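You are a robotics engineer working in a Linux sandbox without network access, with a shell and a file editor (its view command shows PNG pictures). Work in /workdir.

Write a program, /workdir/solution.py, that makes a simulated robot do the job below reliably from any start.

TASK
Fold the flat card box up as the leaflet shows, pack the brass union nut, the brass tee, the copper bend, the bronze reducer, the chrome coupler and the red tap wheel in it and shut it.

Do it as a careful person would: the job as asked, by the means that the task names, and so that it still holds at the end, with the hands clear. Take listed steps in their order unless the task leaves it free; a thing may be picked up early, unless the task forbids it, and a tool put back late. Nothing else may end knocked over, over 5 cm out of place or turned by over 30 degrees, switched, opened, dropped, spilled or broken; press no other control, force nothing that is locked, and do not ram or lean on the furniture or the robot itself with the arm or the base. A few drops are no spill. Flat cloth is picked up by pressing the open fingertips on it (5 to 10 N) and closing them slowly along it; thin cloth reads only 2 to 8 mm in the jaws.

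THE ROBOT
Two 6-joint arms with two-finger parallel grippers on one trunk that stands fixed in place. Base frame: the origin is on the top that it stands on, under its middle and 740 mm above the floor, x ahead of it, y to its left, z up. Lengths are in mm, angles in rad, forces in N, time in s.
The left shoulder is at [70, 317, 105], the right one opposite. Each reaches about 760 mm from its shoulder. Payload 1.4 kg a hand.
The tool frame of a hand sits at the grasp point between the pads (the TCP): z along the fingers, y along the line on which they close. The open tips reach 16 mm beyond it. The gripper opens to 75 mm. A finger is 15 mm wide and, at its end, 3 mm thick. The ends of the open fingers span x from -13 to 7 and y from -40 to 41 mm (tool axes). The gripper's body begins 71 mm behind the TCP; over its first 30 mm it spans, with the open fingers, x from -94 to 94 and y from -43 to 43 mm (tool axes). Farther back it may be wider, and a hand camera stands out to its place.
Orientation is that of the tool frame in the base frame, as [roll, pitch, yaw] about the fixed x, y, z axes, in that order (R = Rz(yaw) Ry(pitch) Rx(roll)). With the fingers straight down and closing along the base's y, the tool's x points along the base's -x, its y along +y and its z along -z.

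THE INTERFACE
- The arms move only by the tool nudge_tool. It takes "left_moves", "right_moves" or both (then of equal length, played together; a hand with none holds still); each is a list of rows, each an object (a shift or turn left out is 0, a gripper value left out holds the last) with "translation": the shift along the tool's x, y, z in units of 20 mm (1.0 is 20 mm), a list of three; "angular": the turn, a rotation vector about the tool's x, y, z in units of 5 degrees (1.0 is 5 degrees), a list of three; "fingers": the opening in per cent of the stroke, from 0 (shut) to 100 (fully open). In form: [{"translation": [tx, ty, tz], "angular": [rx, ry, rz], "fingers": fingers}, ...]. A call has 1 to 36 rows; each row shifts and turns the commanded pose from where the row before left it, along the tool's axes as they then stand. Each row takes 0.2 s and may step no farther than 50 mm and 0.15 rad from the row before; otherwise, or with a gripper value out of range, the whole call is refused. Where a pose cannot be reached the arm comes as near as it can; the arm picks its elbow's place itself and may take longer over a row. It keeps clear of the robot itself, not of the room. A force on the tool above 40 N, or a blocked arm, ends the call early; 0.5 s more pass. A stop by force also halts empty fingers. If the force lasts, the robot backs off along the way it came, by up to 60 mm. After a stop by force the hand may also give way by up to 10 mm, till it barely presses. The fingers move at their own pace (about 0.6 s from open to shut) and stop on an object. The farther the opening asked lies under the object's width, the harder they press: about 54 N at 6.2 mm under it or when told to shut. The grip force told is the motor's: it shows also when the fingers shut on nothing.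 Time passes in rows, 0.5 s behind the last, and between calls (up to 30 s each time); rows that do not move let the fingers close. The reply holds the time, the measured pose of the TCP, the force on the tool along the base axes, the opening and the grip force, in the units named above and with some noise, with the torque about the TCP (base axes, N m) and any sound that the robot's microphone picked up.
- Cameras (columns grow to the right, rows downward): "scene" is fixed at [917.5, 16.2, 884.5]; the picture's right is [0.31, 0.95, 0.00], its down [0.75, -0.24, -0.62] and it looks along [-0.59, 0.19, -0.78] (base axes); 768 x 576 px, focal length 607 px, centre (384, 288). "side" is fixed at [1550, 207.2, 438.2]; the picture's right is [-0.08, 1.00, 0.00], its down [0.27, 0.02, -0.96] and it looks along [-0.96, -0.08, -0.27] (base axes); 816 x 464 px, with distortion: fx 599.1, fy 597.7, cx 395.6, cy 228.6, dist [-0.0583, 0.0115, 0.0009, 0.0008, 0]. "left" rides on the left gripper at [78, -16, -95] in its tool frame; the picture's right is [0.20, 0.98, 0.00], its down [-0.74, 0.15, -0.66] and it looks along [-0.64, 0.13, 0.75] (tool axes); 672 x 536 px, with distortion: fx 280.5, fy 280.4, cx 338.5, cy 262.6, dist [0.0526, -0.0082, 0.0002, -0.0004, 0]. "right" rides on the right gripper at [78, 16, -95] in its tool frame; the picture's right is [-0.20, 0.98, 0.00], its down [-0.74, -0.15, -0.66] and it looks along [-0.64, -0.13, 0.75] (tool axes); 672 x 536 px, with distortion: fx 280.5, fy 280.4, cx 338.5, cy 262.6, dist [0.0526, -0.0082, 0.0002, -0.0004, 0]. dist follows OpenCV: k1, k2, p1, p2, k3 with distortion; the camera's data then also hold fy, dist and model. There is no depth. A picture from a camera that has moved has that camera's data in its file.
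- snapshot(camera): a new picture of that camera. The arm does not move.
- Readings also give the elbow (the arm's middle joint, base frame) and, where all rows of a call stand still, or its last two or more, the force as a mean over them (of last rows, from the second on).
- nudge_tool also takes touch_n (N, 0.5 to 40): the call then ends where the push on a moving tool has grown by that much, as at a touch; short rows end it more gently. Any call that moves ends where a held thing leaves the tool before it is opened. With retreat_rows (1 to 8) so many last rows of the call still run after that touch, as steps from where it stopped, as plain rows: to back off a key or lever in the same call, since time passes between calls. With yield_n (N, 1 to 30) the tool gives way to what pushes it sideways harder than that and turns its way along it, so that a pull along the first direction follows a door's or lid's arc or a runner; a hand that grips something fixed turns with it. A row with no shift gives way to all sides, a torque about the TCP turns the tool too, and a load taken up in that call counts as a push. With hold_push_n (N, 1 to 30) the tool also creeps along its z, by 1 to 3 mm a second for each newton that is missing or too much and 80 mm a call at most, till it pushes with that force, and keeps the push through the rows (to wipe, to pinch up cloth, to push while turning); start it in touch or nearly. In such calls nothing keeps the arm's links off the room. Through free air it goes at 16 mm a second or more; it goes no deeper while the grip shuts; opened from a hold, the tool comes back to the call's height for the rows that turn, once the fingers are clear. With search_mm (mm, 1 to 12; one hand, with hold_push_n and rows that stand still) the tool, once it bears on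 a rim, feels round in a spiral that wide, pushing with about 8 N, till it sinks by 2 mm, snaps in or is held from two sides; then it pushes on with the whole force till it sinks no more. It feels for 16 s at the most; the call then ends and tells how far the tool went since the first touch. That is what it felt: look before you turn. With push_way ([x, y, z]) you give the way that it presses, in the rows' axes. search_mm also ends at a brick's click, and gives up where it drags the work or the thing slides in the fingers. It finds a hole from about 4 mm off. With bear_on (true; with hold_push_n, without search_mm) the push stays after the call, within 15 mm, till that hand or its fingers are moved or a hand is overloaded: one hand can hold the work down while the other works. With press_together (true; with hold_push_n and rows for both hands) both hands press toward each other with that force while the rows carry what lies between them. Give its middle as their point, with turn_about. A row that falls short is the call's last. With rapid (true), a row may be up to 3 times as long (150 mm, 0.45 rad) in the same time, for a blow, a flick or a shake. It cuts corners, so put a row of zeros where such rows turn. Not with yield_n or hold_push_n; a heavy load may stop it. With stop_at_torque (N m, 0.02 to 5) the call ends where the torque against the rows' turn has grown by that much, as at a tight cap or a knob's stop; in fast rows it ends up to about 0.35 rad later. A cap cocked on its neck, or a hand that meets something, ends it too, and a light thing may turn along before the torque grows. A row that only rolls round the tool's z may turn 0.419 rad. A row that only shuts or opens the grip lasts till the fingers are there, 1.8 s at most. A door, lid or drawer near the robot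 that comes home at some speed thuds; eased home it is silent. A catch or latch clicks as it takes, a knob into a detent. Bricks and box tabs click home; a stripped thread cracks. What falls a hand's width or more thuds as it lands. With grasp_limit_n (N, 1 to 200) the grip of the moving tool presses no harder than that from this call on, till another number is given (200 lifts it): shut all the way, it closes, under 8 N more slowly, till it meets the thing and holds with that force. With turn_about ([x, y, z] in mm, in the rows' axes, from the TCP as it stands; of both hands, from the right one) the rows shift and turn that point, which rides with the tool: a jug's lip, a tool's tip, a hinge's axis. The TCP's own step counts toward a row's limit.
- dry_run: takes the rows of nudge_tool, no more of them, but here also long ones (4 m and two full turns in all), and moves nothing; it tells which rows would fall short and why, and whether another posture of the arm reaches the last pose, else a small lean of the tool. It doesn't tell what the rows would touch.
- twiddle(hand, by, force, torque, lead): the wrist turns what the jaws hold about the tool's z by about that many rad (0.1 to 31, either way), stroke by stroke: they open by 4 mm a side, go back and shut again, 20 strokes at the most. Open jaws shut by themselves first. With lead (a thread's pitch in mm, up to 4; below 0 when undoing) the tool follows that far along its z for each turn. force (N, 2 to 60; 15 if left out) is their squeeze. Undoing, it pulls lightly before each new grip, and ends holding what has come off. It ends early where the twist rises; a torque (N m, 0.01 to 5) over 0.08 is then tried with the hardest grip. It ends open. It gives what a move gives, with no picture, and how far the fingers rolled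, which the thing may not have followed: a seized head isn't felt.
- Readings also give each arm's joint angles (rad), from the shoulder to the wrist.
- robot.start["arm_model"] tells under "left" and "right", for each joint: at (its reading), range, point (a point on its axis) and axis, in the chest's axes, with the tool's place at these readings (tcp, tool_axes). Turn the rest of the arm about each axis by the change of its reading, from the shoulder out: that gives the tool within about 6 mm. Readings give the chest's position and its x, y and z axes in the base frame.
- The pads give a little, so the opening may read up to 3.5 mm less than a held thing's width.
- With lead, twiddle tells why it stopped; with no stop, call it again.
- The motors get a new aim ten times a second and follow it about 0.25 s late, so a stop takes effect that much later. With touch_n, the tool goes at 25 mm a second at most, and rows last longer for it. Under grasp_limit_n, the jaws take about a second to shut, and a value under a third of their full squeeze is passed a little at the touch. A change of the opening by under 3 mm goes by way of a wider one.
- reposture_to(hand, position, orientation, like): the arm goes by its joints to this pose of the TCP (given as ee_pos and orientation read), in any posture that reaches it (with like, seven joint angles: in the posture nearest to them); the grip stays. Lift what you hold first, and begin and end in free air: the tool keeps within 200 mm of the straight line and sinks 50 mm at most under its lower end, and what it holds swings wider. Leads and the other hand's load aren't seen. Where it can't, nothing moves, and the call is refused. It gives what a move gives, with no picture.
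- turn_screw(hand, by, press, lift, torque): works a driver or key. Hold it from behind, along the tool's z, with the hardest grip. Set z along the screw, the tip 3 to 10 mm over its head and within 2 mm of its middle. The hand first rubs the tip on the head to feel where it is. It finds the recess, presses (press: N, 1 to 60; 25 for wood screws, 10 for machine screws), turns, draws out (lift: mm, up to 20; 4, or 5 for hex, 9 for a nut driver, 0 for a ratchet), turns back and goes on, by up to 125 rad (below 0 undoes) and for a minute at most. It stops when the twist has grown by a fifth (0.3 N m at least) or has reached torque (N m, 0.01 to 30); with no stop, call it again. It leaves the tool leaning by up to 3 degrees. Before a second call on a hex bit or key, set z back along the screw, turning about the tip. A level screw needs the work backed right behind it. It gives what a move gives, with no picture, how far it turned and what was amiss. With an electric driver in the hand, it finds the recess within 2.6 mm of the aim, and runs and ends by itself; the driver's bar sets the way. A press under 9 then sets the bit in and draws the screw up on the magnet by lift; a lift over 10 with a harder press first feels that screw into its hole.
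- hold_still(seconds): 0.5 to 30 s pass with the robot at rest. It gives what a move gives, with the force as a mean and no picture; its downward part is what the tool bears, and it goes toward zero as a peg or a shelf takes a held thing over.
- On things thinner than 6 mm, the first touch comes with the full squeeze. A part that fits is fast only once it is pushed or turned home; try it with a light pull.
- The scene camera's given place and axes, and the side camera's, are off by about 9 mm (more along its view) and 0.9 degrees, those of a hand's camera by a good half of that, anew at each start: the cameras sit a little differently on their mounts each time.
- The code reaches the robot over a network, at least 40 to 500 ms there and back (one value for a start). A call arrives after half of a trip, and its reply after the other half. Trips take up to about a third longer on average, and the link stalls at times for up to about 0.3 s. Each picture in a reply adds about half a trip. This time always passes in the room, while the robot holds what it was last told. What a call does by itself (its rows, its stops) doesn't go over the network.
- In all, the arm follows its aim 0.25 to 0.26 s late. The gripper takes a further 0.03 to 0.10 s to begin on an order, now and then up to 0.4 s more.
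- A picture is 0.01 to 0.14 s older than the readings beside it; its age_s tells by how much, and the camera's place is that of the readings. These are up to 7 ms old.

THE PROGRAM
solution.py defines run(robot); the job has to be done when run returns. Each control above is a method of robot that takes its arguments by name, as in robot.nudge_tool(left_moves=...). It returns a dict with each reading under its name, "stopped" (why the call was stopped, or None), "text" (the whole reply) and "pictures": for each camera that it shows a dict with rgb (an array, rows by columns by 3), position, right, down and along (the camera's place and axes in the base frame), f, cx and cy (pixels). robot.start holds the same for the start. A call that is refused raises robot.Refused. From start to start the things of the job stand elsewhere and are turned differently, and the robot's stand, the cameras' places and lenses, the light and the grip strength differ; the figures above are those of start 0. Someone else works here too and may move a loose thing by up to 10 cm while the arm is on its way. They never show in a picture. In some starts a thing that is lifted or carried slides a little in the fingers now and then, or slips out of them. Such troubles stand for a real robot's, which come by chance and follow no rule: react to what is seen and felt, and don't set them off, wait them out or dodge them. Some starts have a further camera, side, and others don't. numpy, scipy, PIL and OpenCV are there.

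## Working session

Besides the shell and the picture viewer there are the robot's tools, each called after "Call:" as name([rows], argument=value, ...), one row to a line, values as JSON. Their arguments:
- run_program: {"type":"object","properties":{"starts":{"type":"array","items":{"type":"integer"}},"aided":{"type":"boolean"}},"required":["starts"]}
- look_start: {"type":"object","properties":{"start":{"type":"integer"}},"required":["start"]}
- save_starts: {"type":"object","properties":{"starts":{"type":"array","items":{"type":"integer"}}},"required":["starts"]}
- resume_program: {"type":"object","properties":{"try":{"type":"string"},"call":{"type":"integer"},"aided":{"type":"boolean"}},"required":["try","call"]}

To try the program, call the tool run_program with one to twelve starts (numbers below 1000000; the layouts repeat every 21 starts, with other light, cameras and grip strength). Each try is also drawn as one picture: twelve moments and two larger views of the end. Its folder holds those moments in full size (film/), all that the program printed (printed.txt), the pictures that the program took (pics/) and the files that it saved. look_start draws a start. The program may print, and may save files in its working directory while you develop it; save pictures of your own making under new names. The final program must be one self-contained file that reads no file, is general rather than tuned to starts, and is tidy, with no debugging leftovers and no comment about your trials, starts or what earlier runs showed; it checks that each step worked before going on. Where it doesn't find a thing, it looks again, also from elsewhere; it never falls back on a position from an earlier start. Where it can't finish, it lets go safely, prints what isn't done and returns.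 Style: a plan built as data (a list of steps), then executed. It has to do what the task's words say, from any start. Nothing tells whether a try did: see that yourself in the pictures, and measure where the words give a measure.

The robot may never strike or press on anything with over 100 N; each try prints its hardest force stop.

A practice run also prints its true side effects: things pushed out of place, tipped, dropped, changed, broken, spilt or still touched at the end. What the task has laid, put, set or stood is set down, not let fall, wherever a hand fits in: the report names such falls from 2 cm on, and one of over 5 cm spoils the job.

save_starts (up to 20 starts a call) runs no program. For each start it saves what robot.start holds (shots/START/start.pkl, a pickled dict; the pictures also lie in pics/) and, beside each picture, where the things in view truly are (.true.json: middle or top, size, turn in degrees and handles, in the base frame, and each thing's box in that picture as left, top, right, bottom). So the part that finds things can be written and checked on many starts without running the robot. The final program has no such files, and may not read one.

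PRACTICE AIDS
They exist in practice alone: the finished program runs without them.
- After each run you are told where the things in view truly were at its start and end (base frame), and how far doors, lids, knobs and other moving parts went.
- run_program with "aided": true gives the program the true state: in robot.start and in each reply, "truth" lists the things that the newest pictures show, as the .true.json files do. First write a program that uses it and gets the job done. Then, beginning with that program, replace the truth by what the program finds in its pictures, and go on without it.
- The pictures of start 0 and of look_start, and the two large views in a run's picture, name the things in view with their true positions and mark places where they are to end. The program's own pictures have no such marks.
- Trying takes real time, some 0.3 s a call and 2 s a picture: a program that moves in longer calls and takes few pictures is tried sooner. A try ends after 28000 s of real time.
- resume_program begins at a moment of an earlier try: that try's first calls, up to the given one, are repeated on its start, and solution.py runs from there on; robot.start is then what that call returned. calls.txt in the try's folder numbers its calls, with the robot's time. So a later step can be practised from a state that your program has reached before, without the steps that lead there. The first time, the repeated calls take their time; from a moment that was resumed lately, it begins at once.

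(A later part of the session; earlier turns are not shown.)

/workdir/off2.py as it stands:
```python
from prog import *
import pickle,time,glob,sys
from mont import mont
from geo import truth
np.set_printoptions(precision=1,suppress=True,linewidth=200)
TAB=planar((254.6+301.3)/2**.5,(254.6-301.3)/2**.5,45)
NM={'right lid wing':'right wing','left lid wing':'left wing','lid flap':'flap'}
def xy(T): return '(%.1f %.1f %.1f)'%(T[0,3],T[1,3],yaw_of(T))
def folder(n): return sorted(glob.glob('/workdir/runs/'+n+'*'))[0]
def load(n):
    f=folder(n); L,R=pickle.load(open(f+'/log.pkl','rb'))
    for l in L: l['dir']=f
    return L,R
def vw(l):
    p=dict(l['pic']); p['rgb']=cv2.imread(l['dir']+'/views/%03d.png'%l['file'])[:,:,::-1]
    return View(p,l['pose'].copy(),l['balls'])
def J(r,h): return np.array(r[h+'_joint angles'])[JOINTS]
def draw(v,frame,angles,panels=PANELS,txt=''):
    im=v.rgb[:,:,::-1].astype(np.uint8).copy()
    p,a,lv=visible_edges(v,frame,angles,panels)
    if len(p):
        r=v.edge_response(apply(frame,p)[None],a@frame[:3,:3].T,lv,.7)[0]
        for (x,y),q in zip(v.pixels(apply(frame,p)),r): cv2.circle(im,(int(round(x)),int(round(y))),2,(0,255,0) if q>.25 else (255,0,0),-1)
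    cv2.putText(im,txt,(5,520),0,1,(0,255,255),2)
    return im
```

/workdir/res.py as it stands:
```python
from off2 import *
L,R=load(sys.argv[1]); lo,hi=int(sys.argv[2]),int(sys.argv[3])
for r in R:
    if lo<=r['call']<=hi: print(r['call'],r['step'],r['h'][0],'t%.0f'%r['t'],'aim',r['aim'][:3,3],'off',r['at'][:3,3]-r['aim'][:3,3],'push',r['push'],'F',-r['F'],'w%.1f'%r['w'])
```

```bash
cd /workdir; python3 res.py 053 243 272; cat runs/053_start12/printed.txt | tail -60
```

```text
244 13 r t451 aim [ -10.  -150.2  116.7] off [ 0.8 -0.4 -0.2] push [0. 0. 0.] F [ 3.9 -2.6  1.7] w44.0
245 13 r t452 aim [ -10.  -150.2   66.7] off [ 3.8 -2.   2.1] push [0. 0. 0.] F [ 2.3 -0.3  0.2] w44.0
246 13 r t457 aim [-10.  -59.5  41. ] off [-1.5 -1.9  0.6] push [ 0.  -1.5 -6. ] F [-0.7  0.5 -6.2] w44.0
247 13 r t459 aim [-10.  -55.9  30.1] off [-1.  -5.9 10.3] push [  0.   -3.6 -10.9] F [ -1.9  -0.4 -15.5] w44.4
248 13 r t461 aim [-10. -54.  12.] off [-1.7 -2.  28.4] push [ 0.  0. -8.] F [ -0.3   3.1 -22. ] w36.7
249 13 r t463 aim [-10. -64.  12.] off [-2.1  4.2 30.1] push [ 0.  0. -2.] F [  3.8  -1.  -14.8] w17.0
251 13 r t466 aim [-10. -59.   6.] off [-2.4  3.2 -4.1] push [ 0.  0. -8.] F [ -1.5   1.1 -11.3] w23.6
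253 13 r t469 aim [-10. -65.   6.] off [-3.3  0.1 -2.7] push [ 0.  0. -3.] F [ 2.5 -0.8 -0.9] w9.0
255 13 r t471 aim [-10. -64.   8.] off [-3.4  3.6 -1.7] push [0. 0. 0.] F [ 0.9 -1.5  1.7] w34.2
256 13 r t473 aim [-10. -64.  70.] off [-0.9 -1.   0.7] push [0. 0. 0.] F [ 1.7 -0.2  1.2] w34.0
257 13 r t476 aim [-10.  -62.9  68. ] off [-1.2  0.6 -0.8] push [0. 0. 0.] F [-2.3 -0.  -2.2] w34.0
258 13 r t479 aim [-10.  -62.9  48. ] off [-2.7 -0.3 -4.8] push [  0.   0. -22.] F [  0.4  -0.1 -22.2] w33.8
260 13 r t483 aim [-10.  -62.9  68. ] off [-1.  -0.1 -1.1] push [0. 0. 0.] F [ 0.3 -0.3  1.9] w34.0
261 13 r t484 aim [-35.  -62.9  68. ] off [ 3.3  1.  -0.6] push [0. 0. 0.] F [-0.9  0.5 -1.3] w34.0
262 13 r t487 aim [-35.  -62.9  48. ] off [  2.8  -3.4 -21.4] push [  0.   0. -22.] F [ -3.3  -0.6 -12.2] w33.8
264 13 r t491 aim [-35.  -62.9  68. ] off [-1.  -3.9  1.1] push [0. 0. 0.] F [0.5 0.5 1.2] w34.0
265 13 r t492 aim [ 25.  -62.9  68. ] off [ 0.6  1.  -0.9] push [0. 0. 0.] F [ 4.7 -0.9  0.7] w34.0
266 13 r t495 aim [ 25.  -62.9  48. ] off [-18.8  -0.3 -43.4] push [  0.   0. -22.] F [-0.7  0.6 -5.4] w34.0
268 13 r t499 aim [ 25.  -62.9  68. ] off [0.5 1.7 0.9] push [0. 0. 0.] F [3.  0.5 1.4] w34.0
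269 13 r t504 aim [-159.9  -90.    85. ] off [-0.1  1.7  0.1] push [0. 0. 0.] F [-1.9  1.1 -1.8] w34.0
STEP 11 raise the front wall call 216 t 380 real 0
   view 0 r true (-51.7 29.1 -1.0) rbe
     find_box (-54.1 27.2 -0.9) q0.57 0.0s
     find_angle front wall 52 q0.44 0.2s
  CHECK True fw 52/47.7
STEP 12 fold the wall's top over call 225 t 410 real 42
  !! 232 stopped in row 14 (right hand): the held thing left the tool; the commanded pose is now the measured one
   view 1 r true (-51.7 23.4 -1.0) lbe
     find_box (-53.2 23.7 -1.4) q0.56 0.0s
     find_angle front wall 92 q0.36 0.2s
     find_angle wall top 44 q0.27 0.1s
   view 2 r true (-51.7 23.4 -1.0) lbe
     find_box (-53.2 23.2 -1.2) q0.52 0.1s
     find_angle front wall 50 q0.41 0.4s
     find_angle wall top 46 q0.42 0.2s
  CHECK True fw 50/None wt 46/None
STEP 13 lock the inner wall call 243 t 447 real 104
   view 3 r true (-52.4 22.7 -1.0) lbe
     find_box (-50.1 26.6 -0.7) q0.35 0.1s
     find_box (-49.9 26.8 -0.6) q0.35 0.5s
     find_angle front wall 74 q0.37 0.2s
   view 4 r true (-52.4 22.7 -1.0) lbe
     find_box (-51.1 27.1 -1.1) q0.37 0.1s
     find_angle front wall 74 q0.34 0.3s
   view 5 s true (-52.4 22.7 -1.0) lbe
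     find_box (-51.1 27.6 -0.7) q0.30 0.2s
     find_box (-51.1 27.1 -0.9) q0.30 1.6s
     find_angle front wall 0 q0.37 0.5s
  CHECK False fw 0/None
STEP 14 raise the back wall and the lid call 272 t 504 real 201
   view 6 l true (-52.4 21.3 -1.0) iw=
   view 7 r true (-52.4 21.3 -1.0) iw=
     find_box (-47.7 23.1 0.1) q0.20 0.1s
     find_box (-47.6 23.2 0.1) q0.20 0.3s
Traceback (most recent call last):
  File "/workdir/prog.py", line 1263, in lift_lid
    place_box(rig, SQUARE)
    ~~~~~~~~~^^^^^^^^^^^^^
  File "/workdir/prog.py", line 1220, in place_box
    pinch_box(rig)
    ~~~~~~~~~^^^^^
  File "/workdir/prog.py", line 1213, in pinch_box
    raise Failed("the front wall is not between the jaws")
prog.Failed: the front wall is not between the jaws
```

```bash
cd /workdir; cat src/h_walls.py
```

```text
# ---------------------------------------------------------------- folding the walls

SIGN = {"left": -1, "right": 1}
FRONT_HINGE = np.array([0, -69.2, CARD / 2])


def rays(way, angle):
    """For a panel that lay flat toward way and is raised by angle: the way out along it, and its inner normal."""
    return cos(angle) * compass(way) + sin(angle) * UP, cos(angle) * UP - sin(angle) * compass(way)


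def let_go_of_card(rig):
    if rig.pinching:
        rig.move(grip={"right": 32}, right=pose([*rig.at("right")[:2, 3], PINCH[2, 3]], PINCH[:3, :3]))
    if rig.holder:
        rig.lift_off(rig.holder, 70)
    rig.holder, rig.pinching = None, False


def hold_down(rig, hand, place, R, force):
    """Press shut fingers on the card at the table's edge, so that the other hand can work on it."""
    spot = pose([*place, CARD], R)
    if rig.holder == hand:
        way = [rig.aim(hand), shift(z=12) @ rig.aim(hand), shift(z=12) @ spot]
    else:
        if rig.holder:
            other = rig.holder
            let_go_of_card(rig)
            rig.travel(other, LOOKOUTS[OTHER[other] + " flank"][1], 0)
        rig.travel(hand, shift(z=65) @ spot, 0)
        if not locate(rig, [rig.view(h) for h in HANDS]) or not at_edge(rig, 2.5):
            bring_to_edge(rig)
            rig.travel(hand, shift(z=65) @ spot, 0)
        way = [shift(z=3) @ spot]
    rig.move(**{hand: way + [(spot, -force * UP)]})
    rig.holder = hand


def raise_side(rig, side):
    """Get a finger under the overhanging end of a side and fold it well past upright, since it springs back."""
    s, hand, way, opening = SIGN[side], OTHER[side], 90 - 90 * SIGN[side], 38

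    def stage(angle):
        slant = np.clip(angle, 45, 85)
        (out, normal), (shaft, across) = rays(way, angle), rays(way, slant)
        tip = np.array([s * 96.5, np.interp(angle, [20, 90], [-58, -45]), CARD / 2])
        tip += 45 * out - 22 * shaft if angle <= 45 else np.interp(angle, [45, 90, 135], [23, 27, 32]) * out
        tip -= np.interp(angle, [90, 135], [1.5, 3]) * normal
        push = normal * np.interp(angle, [0, 5, 10, 20, 45, 80, 95, 135], [0, 2, 3.5, 4, 4, 5, 6.5, 7.5])
        push -= out * np.interp(angle, [0, 5, 10, 20, 30, 45, 90, 135], [0, 3, 5, 4, 2.5, 0, 0, -3])
        R = leaning(-90, way + 180, 90 - slant) @ turn("y", -22 if s > 0 else -5)
        return pose(tip + across * opening / 2, R), push

    hold_down(rig, side, (-15 * s, 10), leaning(-80, 0, 33) if s > 0 else leaning(-90, -140, 33), 24)
    first = max(rig.angles.get(side + " side", 0) - 15, 0)
    start = stage(first)[0]
    entry = start @ shift(z=-45) if first else shift(x=30 * s) @ start
    rig.travel(hand, shift(20 * s, -5, 55) @ entry, opening)
    rig.move(step=15, **{hand: [entry, start]})
    rig.move(step=7, **{hand: [start] + [stage(a) for a in (3, 5, 8, *range(10, 46, 5)) if a > first]})
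    rig.follow(hand, [stage(a) for a in (45, 65, 85, 105, 120, 132, 141, 141) if a > first], 10, 4)
    rig.wait(1.5)
    rig.move(step=12, **{hand: [stage(a)[0] for a in (115, 95, 80)] + [stage(80)[0] @ shift(z=-45)]})


def fold_ear(rig, side, end):
    """Sweep an ear of a raised side inward with shut fingers; end is -1 at the front and 1 at the back."""
    s, hand = SIGN[side], OTHER[side]

    def stage(angle, height=None):
        R, radius, stand_off, low = leaning(90 * end, 0, np.interp(angle, [30, 90], [27, 8])), 35, 7, 16
        force = np.interp(angle, [-20, 0, 20, 90, 150, 170], [0, 2, 1.5, 1, 1.5, 2.5])
        if s > 0:
            pitch = np.interp(angle, [90, 160], [38, 15]) if end > 0 else 20
            R = leaning(-90, 180, np.interp(angle, [40, 110], [30, 0])) @ turn("y", -pitch)
            radius = 37 if end > 0 else np.interp(angle, [40, 110], [44, 38])
            stand_off = np.interp(angle, [40, 90, 130], [7, 10 if end > 0 else 13, 8.5])
            low = 16 if end > 0 else np.interp(angle, [40, 90], [16, 22])
        out, normal = np.array([[-sin(angle), cos(angle), 0], [-cos(angle), -sin(angle), 0]]) * [s, end, 1]
        hinge = np.array([s * np.interp(angle, [0, 90, 150], [96, 99, 102]), 65.8 * end, height or low])
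        return pose(hinge + radius * out - stand_off * normal, R), force * normal

    if rig.holder != side or rig.aim(side)[1, 3] > 12 or abs(rig.aim(side)[0, 3] + 15) < 8:
        hold_down(rig, side, *(((-45, 0), leaning(-80, 0, 30)) if s > 0 else ((10, 10), leaning(-90, -140, 30))), 19)
    first = max(rig.angles.get(f"{side} {'back' if end > 0 else 'front'} ear", 0) - 40, -40)
    rig.travel(hand, stage(first, 75)[0], 0)
    rig.move(step=25, **{hand: stage(first)[0]})
    last = 160 + 20 * end
    rig.follow(hand, [stage(a) for a in (*range(-20, last + 1, 20), last) if a > first], 10, 3)
    rig.wait(1)
    back = [stage(135), stage(110), stage(100, 70)] if end > 0 else [stage(105), stage(95, 70)]
    rig.move(step=15, **{hand: [T for T, _ in back]})


def straighten_side(rig, side):
    """Push a side back up that has leant outward while its ears were folded."""
    s, hand = SIGN[side], OTHER[side]
    R = leaning(-90, 180, 6) @ turn("y", -20) if s > 0 else leaning(-90, 0, 8)
    rig.travel(hand, pose([135 * s, 0, 70], R), 0)
    rig.move(step=20, **{hand: [pose([x * s, 0, z], R) for x, z in ((135, 25), (105, 25), (135, 70))]})


def raise_front(rig):
    """Get shut fingers under the overhanging front panels and swing them up about the floor's crease."""
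    def stage(angle):
        (out, normal), (shaft, across) = rays(-90, angle), rays(-90, np.interp(angle, [40, 90], [40, 80]))
        tip = FRONT_HINGE + [-10, 0, 0] + (93 * out - 22 * shaft if angle <= 40 else 71 * out) - 1.5 * normal - 4 * across
        push = normal * np.interp(angle, [0, 5, 15, 25, 90], [0, 2, 3.5, 2.5, 3.5])
        push -= out * np.interp(angle, [0, 5, 15, 30, 40], [0, 2, 3, 1, 0])
        return pose(tip, pointing([np.interp(angle, [40, 90], [0.55, 0.15]), 0, 0] - shaft, across)), push

    hold_down(rig, "left", (5, 22), leaning(-150, -90, 38), 24)
    start = stage(0)[0]
    rig.travel("right", pose([-170, -120, 110], leaning(-60, 30, 20)), 0)
    rig.travel("right", shift(0, -45, 40) @ start, 0)
    rig.move(step=18, right=[shift(y=-40) @ start, start])
    rig.move(step=9, right=[stage(a) for a in (3, 5, 8, *range(10, 40, 5), *range(40, 91, 10))])
    rig.wait(1)
    rig.move(step=20, right=[stage(70)[0], shift(0, -45, 10) @ stage(45)[0]])


def hold_back_wall(rig):
    if rig.holder != "left" or rig.aim("left")[1, 3] < 80:
        hold_down(rig, "left", (0, 95), leaning(-125, -90, 35), 20)


def crease_wall_top(rig):
    """Slip the jaws over the raised panels down to the wall's top crease, and roll them to break it."""
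    def stage(wall, slant, force=0, back=None):
        (out, normal), (shaft, across) = rays(-90, wall), rays(-90, slant)
        tip = FRONT_HINGE + [-30, 0, 0] + 43 * out + (1.5 * normal - 3 * across if back is None else back * shaft)
        return pose(tip, leaning(0, 90, 90 - slant) @ turn("y", -np.interp(slant, [45, 100], [25, 0]))), -force * normal

    hold_back_wall(rig)
    wall = rig.angles["front wall"]
    slant = wall + rig.angles.get("wall top", 0)
    rig.travel("right", shift(z=-12) @ stage(wall, slant, back=80)[0], 50)
    rig.move(step=15, right=[stage(wall, slant, back=70), stage(wall, slant, back=0)])
    rig.grip("right", 6)
    for stages in ([(45, 65, 4), (35, 85, 6)], [(28, 110, 6), (26, 130, 6)]):
        rig.move(step=6, angle=0.06, right=[stage(*s) for s in stages])
        rig.wait(1.5)
    rig.move(step=10, right=[stage(35, 115, 2), stage(45, 105)])
    rig.move(step=15, grip={"right": 42}, right=stage(45, 105, back=60))


def lock_front(rig):
    """Roll the inner wall over the ears with one finger, pinch it to the front wall and press its tabs home."""
    opening = 44

    def stage(slant, wall, force=0, inward=0):
        out, normal = rays(-90, slant)
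        R = leaning(0, 90, np.interp(slant, [185, 225], [15, 0]))
        hinge = FRONT_HINGE + [-10, 0, 0] + 45.1 * rays(-90, wall)[0] + 6.7 * rays(-90, min(slant, 180))[0]
        tip = hinge + 35 * out - 1.5 * normal - R[:, 1] * (np.interp(slant, [150, 200], [3.5, 0]) + opening / 2)
        return pose(tip, R), force * normal + [0, inward, 0]

    def astride(y, z, force=0):
        return pose([-10, y, z], upright(0)), -force * UP

    hold_back_wall(rig)
    start = stage(95, 42)[0]
    rig.travel("right", shift(0, -25, 50) @ start, opening)
    rig.move(right=shift(y=-25) @ start)
    rig.move(step=6, right=[stage(*s) for s in ((95, 42), (115, 58, 1.4), (138, 70, 2.2), (156, 75, 3, -0.7),
                                                (170, 76, 4.5, -1.2), (180, 78, 6, -1.5))])
    rig.move(step=6, right=[stage(190, 82, 10), stage(205, 85, 12, 1.5)])
    rig.move(step=6, grip={"right": 34}, right=astride(-54, 12, 8))
    for _ in range(3):
        rig.move(step=4, grip={"right": 9}, right=astride(-64, 12, 2))
        rig.wait(0.5)
        rig.move(step=3, grip={"right": 24}, right=astride(-59, 6, 8))
        rig.wait(0.5)
        if rig.at("right")[2, 3] < 12:
            break
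    rig.move(step=1.5, grip={"right": 8}, right=astride(-65, 6, 3))
    rig.wait(0.5)
    rig.move(grip={"right": 34}, right=astride(-64, 8))
    rig.move(step=15, right=astride(-64, 70))
    for x in (-10, -35, 25):
        on_top = pose([x, -63, 48], upright(-90, 5))
        rig.move(angle=0.14, right=shift(z=20) @ on_top)
        rig.move(step=6, right=[shift(z=3) @ on_top, (on_top, -22 * UP)])
        rig.wait(0.5)
        rig.move(right=[on_top, shift(z=20) @ on_top])
        if rig.sounds.count("click") >= 2:
            break


def front_locked(rig):
    before = dict(rig.angles)
    rig.angles.update({"inner wall": 96, "wall top": 86, "left side": 89, "right side": 89,
                       "left front ear": 90, "right front ear": 90})
    if creases_stand(rig, ["left corner", "left flank", "scene"], {"front wall": (80, 89, 100)}):
        return True
    rig.angles = before
    return False
```

```bash
cd /workdir; python3 res.py 051 231 256; cat src/a_core.py
```

```text
232 12 l t429 aim [-0. 95.  3.] off [ 2.9 11.7 -4.9] push [  0.   0. -20.] F [  1.7  -0.7 -25.2] w0.0
233 12 r t430 aim [ -30.  -109.5   23.6] off [ 1.7 -5.3 -2.6] push [ 0.  -2.6 -5.4] F [ 0.6  0.5 -5.2] w5.4
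235 12 r t435 aim [ -30.  -101.5   33.7] off [ 0.6 -3.3  2.6] push [0. 0. 0.] F [1.5 0.8 0.6] w5.4
236 12 r t436 aim [-30.  -84.1  89.8] off [-0.6 -3.   0.7] push [0. 0. 0.] F [ 1.5 -0.2  1.2] w42.5
238 13 r t439 aim [ -10.  -150.2  116.7] off [ 0.2 -2.3 -2.9] push [0. 0. 0.] F [ 4.5 -1.9  2. ] w44.5
239 13 r t440 aim [ -10.  -150.2   66.7] off [ 4.8 -3.8 -1.5] push [0. 0. 0.] F [ 5.  -2.   1.1] w44.5
240 13 r t445 aim [-10.  -59.5  41. ] off [ 0.8 -4.3  1.1] push [ 0.  -1.5 -6. ] F [-0.9  0.7 -5.6] w44.5
241 13 r t447 aim [-10.  -55.9  30.1] off [ 0.3 -8.9  8. ] push [  0.   -3.6 -10.9] F [ -1.2   0.8 -15.2] w44.5
242 13 r t449 aim [-10. -54.  12.] off [ 0.6 -3.3 28.3] push [ 0.  0. -8.] F [ -1.4   1.7 -20.6] w33.7
243 13 r t451 aim [-10. -64.  12.] off [ 0.4 -8.7 25.6] push [ 0.  0. -2.] F [  3.7   0.3 -13.4] w11.2
245 13 r t454 aim [-10. -59.   6.] off [-0.4 -3.7 -4.5] push [ 0.  0. -8.] F [-0.6  2.5 -9.3] w25.3
247 13 r t457 aim [-10. -65.   6.] off [-0.5 -7.3 -2.2] push [ 0.  0. -3.] F [ 4.6  0.5 -0. ] w9.2
249 13 r t460 aim [-10. -64.   8.] off [-2.8 -3.9 -2. ] push [0. 0. 0.] F [ 0.4 -0.8  0.3] w34.2
250 13 r t462 aim [-10. -64.  70.] off [-0.1 -1.6  0.6] push [0. 0. 0.] F [1.  0.4 0.4] w34.2
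251 13 r t465 aim [-10.  -62.9  68. ] off [-0.3  0.1 -1.5] push [0. 0. 0.] F [-2.8  0.4 -0.2] w34.2
252 13 r t468 aim [-10.  -62.9  48. ] off [ -4.7   4.2 -14.4] push [  0.   0. -22.] F [ -0.2  -0.5 -16.1] w34.0
254 13 r t472 aim [-10.  -62.9  68. ] off [1.4 1.1 0.5] push [0. 0. 0.] F [-1.8 -0.  -0.6] w34.2
255 13 r t477 aim [-159.9  -90.    85. ] off [ 0.2 -1.3 -2.8] push [0. 0. 0.] F [-1.7  1.7 -1.2] w34.2
"""Fold a flat mailer box, pack six fittings in it and shut it.

Lengths are in mm, forces in N and angles in degrees, except for joint angles.
The pose of a hand is that of the point between the very ends of its fingers.
The box frame lies under the middle of the box's floor: x to its right, y to its lid, z up.
The table frame lies on the table's edge: x along it, y inward.
"""
import math
import re
from collections import namedtuple
from contextlib import suppress
from operator import itemgetter

import cv2
import numpy as np
from numpy.linalg import inv, norm
from scipy.optimize import least_squares
from scipy.spatial.distance import cdist
from scipy.spatial.transform import Rotation

HANDS = ("left", "right")
OTHER = {"left": "right", "right": "left"}
UP = np.array([0, 0, 1.0])


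class Failed(Exception):
    """A step did not work."""


# ---------------------------------------------------------------- geometry

def sin(degrees):
    return np.sin(np.radians(degrees))


def cos(degrees):
    return np.cos(np.radians(degrees))


def unit(v):
    v = np.asarray(v, float)
    return v / np.maximum(norm(v, axis=-1, keepdims=True), 1e-9)


def compass(way):
    return np.array([cos(way), sin(way), 0.0])


def bearing(v):
    return math.degrees(math.atan2(v[1], v[0]))


def wrap(angle, period=360):
    return (angle + period / 2) % period - period / 2


def rotation(vector):
    return cv2.Rodrigues(np.asarray(vector, float))[0]


def rotation_vector(R):
    w = np.array([R[2, 1] - R[1, 2], R[0, 2] - R[2, 0], R[1, 0] - R[0, 1]]) / 2
    c = (np.trace(R) - 1) / 2
    if norm(w) < 1e-6:
        return w if c > 0 else cv2.Rodrigues(np.ascontiguousarray(R))[0].ravel()
    return unit(w) * math.atan2(norm(w), c)


def turn(axis, degrees):
    return rotation(np.eye(3)["xyz".index(axis)] * math.radians(degrees))


def pose(position=(0, 0, 0), R=np.eye(3)):
    T = np.eye(4)
    T[:3, :3], T[:3, 3] = R, position
    return T


def shift(x=0, y=0, z=0):
    return pose([x, y, z])


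def planar(x, y, yaw):
    return pose([x, y, 0], turn("z", yaw))


def yaw_of(T):
    return bearing(T[:3, 0])


def about(point, R):
    return pose(np.asarray(point) - R @ point, R)


def small_motion(x):
    """The pose for a shift in mm and a rotation vector in degrees."""
    return pose(x[:3], rotation(np.radians(x[3:])))


def apply(T, points):
    return np.asarray(points, float) @ T[:3, :3].T + T[:3, 3]


def blend(A, B, t):
    R = rotation(rotation_vector(B[:3, :3] @ A[:3, :3].T) * t) @ A[:3, :3]
    return pose(A[:3, 3] * (1 - t) + B[:3, 3] * t, R)


def strides(A, B, step, angle):
    """How many strides of that length and that angle (rad) lie between two poses."""
    return max(norm(A[:3, 3] - B[:3, 3]) / step, norm(rotation_vector(A[:3, :3].T @ B[:3, :3])) / angle)


def upright(heading, pitch=0):
    """Fingers down, the camera looking along heading, the tips ahead of the wrist by pitch."""
    return turn("z", heading) @ turn("y", -pitch) @ np.diag([-1.0, 1, -1])


def leaning(heading, way, amount):
    """As upright, but with the fingers pointing toward the compass direction way by amount."""
    return rotation(math.radians(amount) * compass(way - 90)) @ upright(heading)


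def pointing(z, x):
    """The fingers point along z, and the camera's side faces x as nearly as it can."""
    z = unit(z)
    x = unit(x - z * np.dot(x, z))
    return np.c_[x, np.cross(z, x), z]


# ---------------------------------------------------------------- the arms

TIP = shift(z=16)
JOINTS = [0, 1, 3, 4, 5, 6]
STIFFNESS = np.array([80, 80, 80, 10, 10, 10.0])                # N m per rad
STICTION = np.radians([0.36, 0.8, 0.8, 0.5, 0.4, 0.45])         # how far a joint trails its aim
LINK_MASS = np.array([1.4, 1.0, 0.45, 0.4, 0.7])
FINGER_BALLS = np.array([(-2, 2, -3, 7), (-5, 3, -13, 11), (-11, 5, -26, 16), (-20, 7, -44, 25), (-30, 9, -64, 34.0)])
HAND_BALLS = np.array([(x, y, -95, 36.0) for x in (-20, -70) for y in (-20, 20)]
                      + [(-44, 0, -140, 36), (-44, 0, -190, 38)])

# An arm's errors: joint offsets, sag per N m of weight, its foot's shift and tilt, its camera's shift and turn.
ERROR_MEAN = np.r_[np.zeros(6), 0, 0.08, 0.3, 0.45, 0.8, 0.4, np.zeros(11)]
ERROR_SPREAD = np.r_[[2.5] * 6, 0.01, 0.08, 0.2, 0.3, 0.5, 0.5, 8, 8, 4, 0.4, 0.4, 3, 3, 6, [0.5] * 3]


def reading(reply, hand):
    roll, pitch, yaw = np.degrees(reply[hand + "_orientation"])
    return pose(reply[hand + "_ee_pos"], turn("z", yaw) @ turn("y", pitch) @ turn("x", roll))


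def camera_pose(picture):
    u, _, v = np.linalg.svd(np.array([picture["right"], picture["down"], picture["along"]], float).T)
    return pose(picture["position"], u @ v)


class Arm:
    """Kinematics of one arm, its measured errors, and what its soft joints were last told."""

    def __init__(self, name, start):
        model, chest = start["arm_model"][name], np.array(start["chest position"])
        self.name = name
        self.zero = np.array(model["at"])[JOINTS]
        self.axes = unit(np.array(model["axis"])[JOINTS])
        self.points = np.array(model["point"])[JOINTS] + chest
        self.limits = np.array(model["range"])[JOINTS]
        u, _, v = np.linalg.svd(np.array(model["tool_axes"]).T)
        self.tool = pose(np.array(model["tcp"]) + chest, u @ v)
        self.mount = inv(reading(start, name) @ TIP) @ camera_pose(start["pictures"][name])
        self.foot = self.points[0] * [1, 1, 0]
        self.errors = ERROR_MEAN.copy()
        self.told = self.tool.copy()
        self.goal, self.push, self.drag = self.zero.copy(), np.zeros(3), np.zeros(6)

    def chain(self, q):
        """The TCP as the motors reckon it, and the joints' axes and places."""
        T, axes, points = np.eye(4), np.empty((6, 3)), np.empty((6, 3))
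        for i, angle in enumerate(q - self.zero):
            axes[i], points[i] = T[:3, :3] @ self.axes[i], apply(T, self.points[i])
            T = T @ about(self.points[i], rotation(self.axes[i] * angle))
        return T @ self.tool, axes, points

    def weight_torque(self, q):
        T, axes, p = self.chain(q)
        centres = np.vstack([(p[1:4] + p[2:5]) / 2, p[5], apply(T, [-40, 0, -90])])
        borne = LINK_MASS * (np.arange(1, 6) >= np.arange(6)[:, None])
        lever = ((centres - p[:, None]) * borne[..., None]).sum(1)
        return 9.81e-3 * (lever[:, 0] * axes[:, 1] - lever[:, 1] * axes[:, 0])

    def true_chain(self, q, errors=None):
        e = self.errors if errors is None else errors
        T, axes, points = self.chain(q + np.radians(e[:6] + e[6:12] * self.weight_torque(q)))
        return small_motion(np.r_[e[12:17], 0]) @ T @ TIP, axes, points + e[12:15]

    def tip(self, q, errors=None):
        return self.true_chain(q, errors)[0]

    def true_mount(self, errors=None):
        return self.mount @ small_motion((self.errors if errors is None else errors)[17:])

    def balls(self, q, width):
        """Balls (x, y, z, radius) that cover the arm and its hand; the last one is the camera."""
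        T, axes, p = self.true_chain(q)
        finger = FINGER_BALLS + [0, width / 2, 0, 0]
        hand = np.vstack([finger, finger * [1, -1, 1, 1], HAND_BALLS, [*self.mount[:3, 3] - [0, 0, 8], 24]])
        hand[:, :3] = apply(T, hand[:, :3])
        forearm = p[3] + 0.97 * rotation(0.24 * axes[2]) @ (p[2] - p[3])
        motor = axes[4] if self.name == "left" else -axes[4]
        links = np.vstack([np.linspace(p[0], p[1], 2), np.linspace(p[1], p[2], 7),
                           np.linspace(forearm, p[3], 7), np.linspace(p[3], p[4], 2), p[4] + 55 * motor])
        return np.vstack([np.c_[links, np.full(len(links), 38)], hand])

    def ideal_joints(self, T):
        wrist = apply(T, [-44, 0, -182.2]) - self.points[0]
        azimuth = math.atan2(wrist[1], wrist[0])
        R = rotation([0, 0, -azimuth]) @ T[:3, :3]
        pitch, side = math.atan2(R[0, 2], R[2, 2]) % (2 * np.pi), math.asin(np.clip(R[1, 2], -1, 1))
        x = math.hypot(wrist[0], wrist[1]) - 20 - 74 * math.sin(pitch)
        z = wrist[2] - 40.9 - 74 * math.cos(pitch)
        upper, lower = 264, 252.3
        bend = math.acos(np.clip((x * x + z * z - upper ** 2 - lower ** 2) / (2 * upper * lower), -1, 1))
        shoulder = math.atan2(x, z) - math.atan2(lower * math.sin(bend), upper + lower * math.cos(bend))
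        elbow = bend + 0.2402
        R = rotation([side, 0, 0]) @ rotation([0, -pitch, 0]) @ R
        k = 1 if self.name == "right" else -1
        return np.array([k * azimuth, shoulder, elbow, pitch - shoulder - elbow,
                         np.pi / 2 - k * side, k * math.atan2(R[1, 0], R[0, 0])])

    def solve(self, T):
        """Joints for a pose, and by how much they miss it; the hand tilts outward where it must."""
        low, high = self.limits[:, 0] + 0.03, self.limits[:, 1] - 0.03
        across = compass(bearing(T[:3, 3] - self.foot) - 90)
        for tilt in np.arange(0, 45, 0.5):
            aim = pose(T[:3, 3], rotation(across * math.radians(tilt)) @ T[:3, :3])
            q = self.ideal_joints(aim)
            if q[3] > high[3] + 0.15 or q[2] < 0.3:
                continue
            for _ in range(4):
                q = self.ideal_joints(aim @ inv(self.tip(q)) @ self.chain(q)[0] @ TIP)
            if q[3] <= high[3] - 0.02 and q[2] > 0.55:
                break
        q = np.clip(q, low, high)
        return q, strides(self.tip(q), T, 1, math.radians(1))

    def swing(self, start, end):
        """Even steps from one set of joints to another, each short enough for a row."""
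        places = [self.chain(q)[0] for q in np.linspace(start, end, 5)]
        n = math.ceil(4 * max(strides(A, B, 42, 0.13) for A, B in zip(places, places[1:])))
        return list(np.linspace(start, end, max(n, 1) + 1)[1:])

    def force_for(self, q, distance):
        """The push that would shift the free fingertips by that vector."""
        T, axes, points = self.true_chain(q)
        levers = np.cross(axes, T[:3, 3] - points)
        return np.linalg.solve(levers.T @ (levers / STIFFNESS[:, None]) / 1000, distance)

    def mind(self, q):
        """Where friction has left a free joint off its aim, pull it the way that it has to go."""
        if not self.push.any():
            self.drag = np.where(abs(self.goal - q) > STICTION / 2, np.sign(self.goal - q), self.drag)

    def row(self, q, push):
        """The row that brings the joints to q while the fingertips push with that force."""
        T, axes, points = self.true_chain(q)
        self.drag = np.clip(self.drag + (q - self.goal) / math.radians(0.15), -1, 1)
        self.goal, self.push = q, push
        torque = np.cross(axes, T[:3, 3] - points) @ push / 1000
        move = inv(self.told) @ self.chain(q + self.drag * STICTION + torque / STIFFNESS)[0]
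        move = blend(np.eye(4), move, 1 / max(1, strides(np.eye(4), move, 49, 0.148)))
        self.told = self.told @ move
        return {"translation": (move[:3, 3] / 20).tolist(),
                "angular": (np.degrees(rotation_vector(move[:3, :3])) / 5).tolist()}
```

```bash
cd /workdir; cat src/e_rig.py src/g_look.py src/y_plan.py; cat dev.py res_at.py res.py
```

```text
# ---------------------------------------------------------------- moving

NO_PUSH = np.zeros(3)
FARTHEST_BACK = -0.6        # a shoulder that leans back more swings the elbow out behind the robot
TRUNK = np.array([(0, 0, 15, 55), (0, 0, 45, 55), (0, 0, 90, 42)] + [(-0.4 * t, 0, 90 + t, 28) for t in range(30, 400, 30)])


def gap(balls, others):
    return (cdist(balls[:, :3], others[:, :3]) - balls[:, 3:] - others[:, 3]).min()


class Rig:
    """The two arms and what is known of the box. Poses and pushes are given in the box frame."""

    def __init__(self, robot):
        self.robot, self.reply, self.sounds = robot, robot.start, ""
        self.arms = {hand: Arm(hand, robot.start) for hand in HANDS}
        self.scene = camera_pose(robot.start["pictures"]["scene"])
        self.box, self.table, self.angles = np.eye(4), None, {}
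        self.sightings, self.placements, self.fittings = [], [], {}
        self.holder, self.pinching, self.carrying = None, False, False

    def joints(self, hand):
        return np.array(self.reply[hand + "_joint angles"])[JOINTS]

    def width(self, hand):
        return self.reply[hand + "_gripper_width"]

    def at(self, hand):
        return inv(self.box) @ self.arms[hand].tip(self.joints(hand))

    def aim(self, hand):
        return inv(self.box) @ self.arms[hand].tip(self.arms[hand].goal)

    def balls(self, hand):
        return self.arms[hand].balls(self.joints(hand), self.width(hand))

    def call(self, tool, **arguments):
        reply = getattr(self.robot, tool)(**arguments)
        self.sounds += " ".join(re.findall(r"heard:.*", reply["text"]))
        if tool != "snapshot":
            self.reply = reply
        return reply

    def wait(self, seconds):
        self.call("hold_still", seconds=seconds)

    def view(self, camera):
        picture = self.call("snapshot", camera=camera)["pictures"][camera]
        balls = np.vstack([TRUNK] + [self.balls(hand)[:-1 if hand == camera else None] for hand in HANDS])
        if camera == "scene":
            return View(picture, self.scene, balls)
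        arm = self.arms[camera]
        creep = inv(reading(self.reply, camera) @ TIP @ arm.mount) @ camera_pose(picture)
        return View(picture, arm.tip(self.joints(camera)) @ arm.true_mount() @ creep, balls)

    def resync(self):
        """After a stop the commanded poses are not known; command each arm to where it is."""
        for hand, arm in self.arms.items():
            arm.told = reading(self.reply, hand)
            with suppress(self.robot.Refused):
                self.call("reposture_to", hand=hand, position=self.reply[hand + "_ee_pos"],
                          orientation=self.reply[hand + "_orientation"], like=self.reply[hand + "_joint angles"])

    def play(self, paths, widths):
        """Run lists of (joints, push) together; a width is an opening or a pair (from, to)."""
        count, done = max(map(len, paths.values()), default=0), 0
        for hand in paths:
            self.arms[hand].mind(self.joints(hand))
        while done < count:
            moves = {}
            for hand, path in paths.items():
                moves[hand + "_moves"] = rows = []
                for i in range(done, min(done + 36, count)):
                    rows.append(self.arms[hand].row(*path[min(i, len(path) - 1)]))
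                    if hand in widths:
                        rows[-1]["fingers"] = float(np.interp(i + 1, [0, count], np.resize(widths[hand], 2))) / 0.75
            try:
                text, stop = itemgetter("text", "stopped")(self.call("nudge_tool", **moves))
            except self.robot.Refused as refusal:
                text = stop = str(refusal)
            if not stop and "out of reach" not in text:
                done += 36
                continue
            self.resync()
            if "left the tool" not in text or self.carrying:
                for hand, arm in self.arms.items():
                    arm.goal, arm.push = self.joints(hand), NO_PUSH
                raise Failed(stop or "an arm could not reach its pose")
            self.play({hand: [(arm.goal, arm.push)] * 3 for hand, arm in self.arms.items() if hand not in paths}, {})
            row = re.search(r"row (\d+)", text)
            done += (int(row[1]) if row else len(rows)) - 1
            count = max(count, done + 3)

    def move(self, step=30, angle=0.1, grip=None, **ways):
        """Move hands together in straight lines, each through a list of poses or (pose, push)."""
        lines = {}
        for hand, way in ways.items():
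            way = [p if isinstance(p, tuple) else (p, NO_PUSH) for p in (way if isinstance(way, list) else [way])]
            lines[hand] = [(self.box @ self.aim(hand), self.arms[hand].push)]
            lines[hand] += [(self.box @ T, self.box[:3, :3] @ push) for T, push in way]
        paths = {hand: [] for hand in ways}
        for k in range(1, max(map(len, lines.values()))):
            legs = {hand: (line[min(k, len(line)) - 1], line[min(k, len(line) - 1)]) for hand, line in lines.items()}
            n = max(math.ceil(strides(A, B, step, angle) + norm(g - f) / 3 - 1e-6) for (A, f), (B, g) in legs.values())
            for hand, ((A, f), (B, g)) in legs.items():
                for t in np.linspace(0, 1, max(n, 1) + 1)[1:]:
                    paths[hand].append((self.arms[hand].solve(blend(A, B, t))[0], f + (g - f) * t))
        self.play(paths, grip or {})

    def follow(self, hand, stages, step, most):
        """Move through (pose, push) stages, and make up with so many newtons at most for what the hand lags."""
        arm, R, extra = self.arms[hand], self.box[:3, :3], np.zeros(3)
        for T, push in stages:
            self.move(step=step, **{hand: (T, push + extra)})
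            lag = (T - self.at(hand))[:3, 3]
            if norm(lag) > 22:
                raise Failed(f"the {hand} hand is stuck")
            extra = extra + 0.7 * arm.force_for(arm.goal, R @ lag) @ R
            extra *= most / max(norm(extra), most)

    def grip(self, hand, width):
        self.play({hand: [(self.arms[hand].goal, self.arms[hand].push)]}, {hand: width})

    def robot_gap(self, hand, balls):
        """The least room between an arm's balls and the trunk, the other arm or its own upper arm."""
        own = np.vstack([[*self.arms[hand].foot + 40 * UP, 45], balls[:9] + [0, 0, 0, 5]])
        return min(gap(balls, TRUNK), gap(balls, self.balls(OTHER[hand])) - 15, gap(balls[19:], own))

    def crowding(self, hand, path, width):
        """How much a path of the joints crowds the robot, the box and the table; 0 if it is clear."""
        card = np.pad(apply(self.box, card_points(self.angles)), [(0, 0), (0, 1)])
        total = 0
        for q in path:
            balls = self.arms[hand].balls(q, width)
            gaps = [self.robot_gap(hand, balls), gap(balls, card)]
            if self.table is not None:
                _, inland, height = apply(inv(self.table), balls[19:, :3]).T
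                gaps.append((np.hypot(np.minimum(inland, 0), np.maximum(height, 0)) - balls[19:, 3]).min() - 10)
            gaps.append(20 + 250 * (q[1] - FARTHEST_BACK))
            total += sum(max(20 - room, 0) ** 2 for room in gaps)
        return total

    def travel(self, hand, goal, width):
        """Swing a hand by its joints to a pose, by the way that keeps clearest of everything."""
        arm = self.arms[hand]
        start, end = arm.tip(arm.goal), self.box @ goal
        routes = [[]] + [[shift(z=up) @ start, shift(z=max(start[2, 3] + up - end[2, 3], 30)) @ end] for up in (40, 90)]
        routes += [[shift(z=up) @ start] for up in (40, 90)] + [[shift(z=up) @ end] for up in (50, 110)]
        routes += [[start @ shift(z=-50), end @ shift(z=-50)]]
        routes += [[pose([*start[:2, 3], high], start[:3, :3]), pose([*end[:2, 3], high], end[:3, :3])]
                   for high in (130, 180)]
        best = None
        for route in routes:
            path = [arm.goal]
            for T in route + [end]:
                path += arm.swing(path[-1], arm.solve(T)[0])
            crowding = self.crowding(hand, path[1:-1], max(width, self.width(hand)) if len(path) < 6 else width)
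            if best is None or crowding + 15 * len(path) < best[0]:
                best = crowding + 15 * len(path), path
            if crowding < 20:
                break
        self.play({hand: [(q, NO_PUSH) for q in best[1][1:]]}, {hand: width})

    def lift_off(self, hand, height=60):
        """Ease a hand's push and take it straight up."""
        self.move(**{hand: [self.aim(hand), shift(z=height) @ self.aim(hand)]})
# ---------------------------------------------------------------- keeping track of the box

PINCH = pose([-20, -65.8, 12], upright(0))
WALLS = ("floor", "left side", "right side", "front wall", "left back ear", "right back ear")
LOOKOUTS = {
    "left flank": ("right", pose([-150, 0, 95], upright(0, 15))),
    "left corner": ("right", pose([-160, -90, 85], upright(25, 15))),
    "right flank": ("left", pose([150, 0, 95], upright(-175, 15))),
    "right corner": ("left", pose([170, 110, 110], upright(-130, 15))),
    "by the lid": ("left", pose([190, 190, 150], upright(-165, 25))),
}


def firm_panels(angles):
    """The panels whose places are sure: those that still lie flat, and the walls once they are locked."""
    locked = angles.get("inner wall", 0) > 80
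    return [name for name, T in panel_poses(angles).items() if np.allclose(T, np.eye(4)) or locked and name in WALLS]


def locate(rig, views):
    """Correct the box frame by these views; where it does not fit well, the box is searched for farther off."""
    firm = firm_panels(rig.angles)
    frame, quality = find_box(views, rig.box, rig.angles, 6, 2, firm)
    if quality < 0.35:
        moved, better = find_box(views, rig.box, rig.angles, 40 if rig.holder else 112, 20, firm)
        if better > quality + 0.08:
            frame, quality = moved, better
    if quality > 0.15:
        rig.box = frame
    if rig.pinching:
        jaws = rig.at("right")
        rig.box = rig.box @ planar(*jaws[:2, 3], wrap(yaw_of(jaws), 180)) @ shift(-jaws[0, 3], -PINCH[1, 3])
    return quality > 0.15


def look_from(rig, place):
    """A view by a camera where it is, or from a lookout if there is room for the hand."""
    if place in LOOKOUTS:
        place, goal = LOOKOUTS[place]
        if rig.crowding(place, [rig.arms[place].solve(rig.box @ goal)[0]], rig.width(place)) < 100:
            rig.travel(place, goal, rig.width(place))
    return rig.view(place)


def creases_stand(rig, places, creases):
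    """Whether each crease, given as (least, usual, most) angle, shows within its bounds."""
    rig.angles.update({name: usual for name, (_, usual, _) in creases.items()})
    views = []
    for place in places:
        views.append(look_from(rig, place))
        good = locate(rig, views)
        for name, (least, _, most) in creases.items():
            angle, quality = find_angle(views, rig.box, rig.angles, name, 0, 130)
            if quality > 0.2:
                rig.angles[name] = angle
            good &= quality > 0.2 and least <= angle <= most
        if good:
            return True
    return False
# ---------------------------------------------------------------- the plan

Step = namedtuple("Step", "text action check")


def doing(function, *arguments):
    return lambda rig: function(rig, *arguments)


def showing(places, creases):
    return doing(creases_stand, places, creases)


def side_steps(side):
    places = [side + " flank", side + " corner", "scene"]
    return [Step(f"raise the {side} side", doing(raise_side, side), showing(places, {side + " side": (68, 79, 110)}))]


def ear_steps(side):
    places = [side + " flank", side + " corner", "scene"]
    return [
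        Step(f"fold in the {side} back ear", doing(fold_ear, side, 1),
             showing(places, {side + " side": (50, 68, 110), side + " back ear": (86, 98, 130)})),
        Step(f"fold in the {side} front ear", doing(fold_ear, side, -1),
             showing(places, {side + " side": (50, 68, 110), side + " front ear": (60, 80, 110)})),
        Step(f"set the {side} side upright", doing(straighten_side, side), showing(places, {side + " side": (70, 80, 110)})),
    ]


FRONT = ["left corner", "left flank", "scene"]
LID = ["left", "by the lid", "scene"]
PLAN = [
    Step("find the box", find_blank, lambda rig: True),
    Step("slide it to the table's edge", bring_to_edge, at_edge),
    Step("measure the arms against it", measure_arms, lambda rig: True),
    *side_steps("left"), *side_steps("right"), *ear_steps("right"), *ear_steps("left"),
    Step("raise the front wall", raise_front, showing(FRONT, {"front wall": (33, 48, 75)})),
    Step("fold the wall's top over", crease_wall_top, showing(FRONT, {"front wall": (20, 42, 75), "wall top": (38, 52, 90)})),
    Step("lock the inner wall", lock_front, front_locked),
    Step("raise the back wall and the lid", doing(lift_lid, (112, 229), 94), showing(LID, {"back wall": (24, 38, 70)})),
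    Step("fold in the right wing", doing(crease_wing, "right"), showing(LID, {"back wall": (18, 36, 70), "right wing": (60, 78, 130)})),
    Step("fold in the left wing", doing(crease_wing, "left"), showing(LID, {"back wall": (18, 34, 70), "left wing": (60, 78, 130)})),
    Step("fold in the flap", crease_flap, showing(LID, {"back wall": (0, 25, 70), "flap": (44, 58, 85)})),
    Step("set the right wing upright", doing(press_wing, "right"), showing(LID, {"back wall": (0, 8, 70), "right wing": (86, 93, 130)})),
    Step("set the left wing upright", doing(press_wing, "left"), showing(LID, {"back wall": (0, 5, 70), "left wing": (86, 93, 130)})),
    Step("raise the lid again", doing(lift_lid, (70, 243), 82), showing(LID, {"back wall": (18, 30, 50)})),
    Step("shut the lid", shut_lid, showing(LID, {"back wall": (80, 89, 100), "lid": (84, 91, 105)})),
]
"development harness: logs views with truth, marks for resume"
import sys,pickle,time,os,traceback
sys.path.insert(0,'/workdir')
import prog
from prog import *
np.set_printoptions(precision=1,suppress=True,linewidth=200)
NM={'right lid wing':'right wing','left lid wing':'left wing','lid flap':'flap'}
TAB=planar((254.6+301.3)/2**.5,(254.6-301.3)/2**.5,45)
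def xy(T): return '(%.1f %.1f %.1f)'%(T[0,3],T[1,3],yaw_of(T))
def ab(n): return 'lid' if n=='lid' else ''.join(w[0] for w in n.split())
class Spy:
    def __init__(s,robot): s.robot=robot; s.start=robot.start; s.Refused=robot.Refused; s.calls=0; s.truth={}; s.known={}; s.t0=time.time()
    def __getattr__(s,n):
        def f(**k):
            r=getattr(s.robot,n)(**k); s.calls+=1; s.last=r
            if n=='snapshot': s.truth={t['name']:t for t in r.get('truth') or []}; s.known.update(s.truth)
            short=[l for l in r['text'].split('\n') if not l.startswith(('left_','right_','chest','clock')) and 'joints allow' not in l and 'so far' not in l] if n!='snapshot' else []
            if short: print('  !!',s.calls,' / '.join(short)[:260])
            return r
        return f
LOG=[]; V=dict(verbose=True)
def truth_line(rig):
    T=rig.robot.truth; b=T.get('flat card box'); o=''
    if b: o='true '+xy(inv(TAB)@planar(*b['centre'][:2],b['yaw']))+(' tilt %d'%b['tilt'] if b.get('tilt') else '')
    return o+' '+' '.join('%s=%.0f'%(ab(NM.get(n[14:],n[14:])),t['now']) for n,t in T.items() if abs(t.get('now',0))>1.5)
_view=Rig.view
def view(rig,c):
    v=_view(rig,c); p=dict(rig.robot.last['pictures'][c]); p['rgb']=None
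    LOG.append(dict(cam=c,pic=p,file=len(LOG),pose=v.pose.copy(),balls=v.balls,box=rig.box.copy(),angles=dict(rig.angles),truth=rig.robot.truth,known=dict(rig.robot.known),r={k:x for k,x in rig.reply.items() if k not in('pictures','truth')},call=rig.robot.calls,step=V.get('step')))
    os.makedirs('views',exist_ok=True); cv2.imwrite('views/%03d.png'%(len(LOG)-1),v.rgb[:,:,::-1].astype(np.uint8))
    if V['verbose']: print('   view',len(LOG)-1,c[0],truth_line(rig)[:V.get('cut',26)])
    return v
Rig.view=view
_play=Rig.play; RES=[]
def play(rig,paths,widths):
    try: _play(rig,paths,widths)
    finally:
        for h in paths:
            a=rig.arms[h]; RES.append(dict(h=h,call=rig.robot.calls,step=V.get('step'),err=np.degrees(rig.joints(h)-a.goal),drag=a.drag.copy(),push=a.push@rig.box[:3,:3],q=a.goal,at=rig.at(h),aim=rig.aim(h),F=np.array(rig.reply[h+'_contact_force'])@rig.box[:3,:3],w=rig.width(h),t=rig.reply['clock']))
Rig.play=play
def wrap_print(name,fmt):
    f=getattr(prog,name)
    def g(*a,**k):
        t=time.process_time(); r=f(*a,**k)
        if sys._getframe(1).f_code.co_name not in ('search_box','<listcomp>','<genexpr>') or name!='find_box':
            if V['verbose']: print('    ',name,fmt(r,a),'%.1fs'%(time.process_time()-t))
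        return r
    setattr(prog,name,g)
def tb(T): return xy(inv(V['rig'].table if V['rig'].table is not None else TAB)@T)
wrap_print('find_box',lambda r,a:tb(r[0])+' q%.2f'%r[1])
wrap_print('search_box',lambda r,a:tb(r[0])+' q%.2f'%r[1])
wrap_print('find_angle',lambda r,a:'%s %.0f q%.2f'%(a[3],*r))
wrap_print('find_table',lambda r,a:xy(inv(TAB)@r))
wrap_print('fit_arms',lambda r,a:' '.join(map(tb,r[1]))+' misses '+str(np.array(r[2])))
MARKS={}
def mark(rig,i):
    d={k:v for k,v in rig.__dict__.items() if k not in('robot','reply','sightings')}
    MARKS[i]=pickle.dumps((d,rig.robot.calls,rig.robot.known)); save()
def save():
    pickle.dump(MARKS,open('marks.pkl','wb')); pickle.dump((LOG,RES),open('log.pkl','wb'))
def setup(robot,resume=None):
    spy=Spy(robot); rig=Rig.__new__(Rig) if resume else Rig(spy); V['rig']=rig; rig.robot,rig.reply=spy,robot.start
    if resume:
        rig.__dict__.update({k:v for k,v in Rig(type('S',(),dict(start=pickle.load(open('/workdir/shots/0/start.pkl','rb'))))).__dict__.items() if k not in('robot','reply')})
        d,spy.calls,spy.known=pickle.loads(pickle.load(open('/workdir/runs/%s/marks.pkl'%resume[0],'rb'))[resume[1]]); rig.__dict__.update(d)
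    return rig
_cs=prog.creases_stand
def creases_stand(rig,places,creases):
    rig.robot.known={}; ok=_cs(rig,places,creases)
    def tr():
        K={NM.get(n[14:],n[14:]):t['now'] for n,t in rig.robot.known.items() if 'now' in t}
        return {n:K.get(n) for n in creases}
    t=tr(); print('  CHECK',ok,' '.join('%s %.0f/%s'%(ab(n),rig.angles[n],t[n]) for n in creases))
    if not ok and V.get('lenient') and all(t[n] is None or c[0]-3<=t[n]<=c[2] for n,c in creases.items()):
        rig.angles.update({n:c[1] if t[n] is None else t[n] for n,c in creases.items()}); return True
    return ok
prog.creases_stand=creases_stand
exec(open('/workdir/src/y_plan.py').read(),prog.__dict__); PLAN=prog.PLAN
def steps(rig,first=0,last=99,plan=None):
    V['lenient']=True
    try:
        for i,st in list(enumerate(plan or PLAN))[first:last]:
            V['step']=i; mark(rig,i); print('STEP',i,st.text,'call',rig.robot.calls,'t %.0f real %.0f'%(rig.reply['clock'],time.time()-rig.robot.t0))
            st.action(rig)
            if not st.check(rig): print('FAILED'); break
        mark(rig,i+1); print('END',i+1,'call',rig.robot.calls,'t %.0f real %.0f'%(rig.reply['clock'],time.time()-rig.robot.t0))
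    except Exception: traceback.print_exc(file=sys.stdout,limit=-3); save()
"writes solution.py resuming from RUN at step MARK; prints the call"
import sys,pickle,glob,os
from prog import *
run=os.path.basename(sorted(glob.glob('/workdir/runs/'+sys.argv[1]+'*'))[0]); m=int(sys.argv[2]); last=sys.argv[3] if len(sys.argv)>3 else 99
print(run,'call',pickle.loads(pickle.load(open(f'/workdir/runs/{run}/marks.pkl','rb'))[m])[1])
open('solution.py','w').write(f'''import sys; sys.path.insert(0,'/workdir')
from dev import *
def run(robot):
    rig=setup(robot,({run!r},{m}))
    steps(rig,{m},{last})
''')
from off2 import *
L,R=load(sys.argv[1]); lo,hi=int(sys.argv[2]),int(sys.argv[3])
for r in R:
    if lo<=r['call']<=hi: print(r['call'],r['step'],r['h'][0],'t%.0f'%r['t'],'aim',r['aim'][:3,3],'off',r['at'][:3,3]-r['aim'][:3,3],'push',r['push'],'F',-r['F'],'w%.1f'%r['w'])
```

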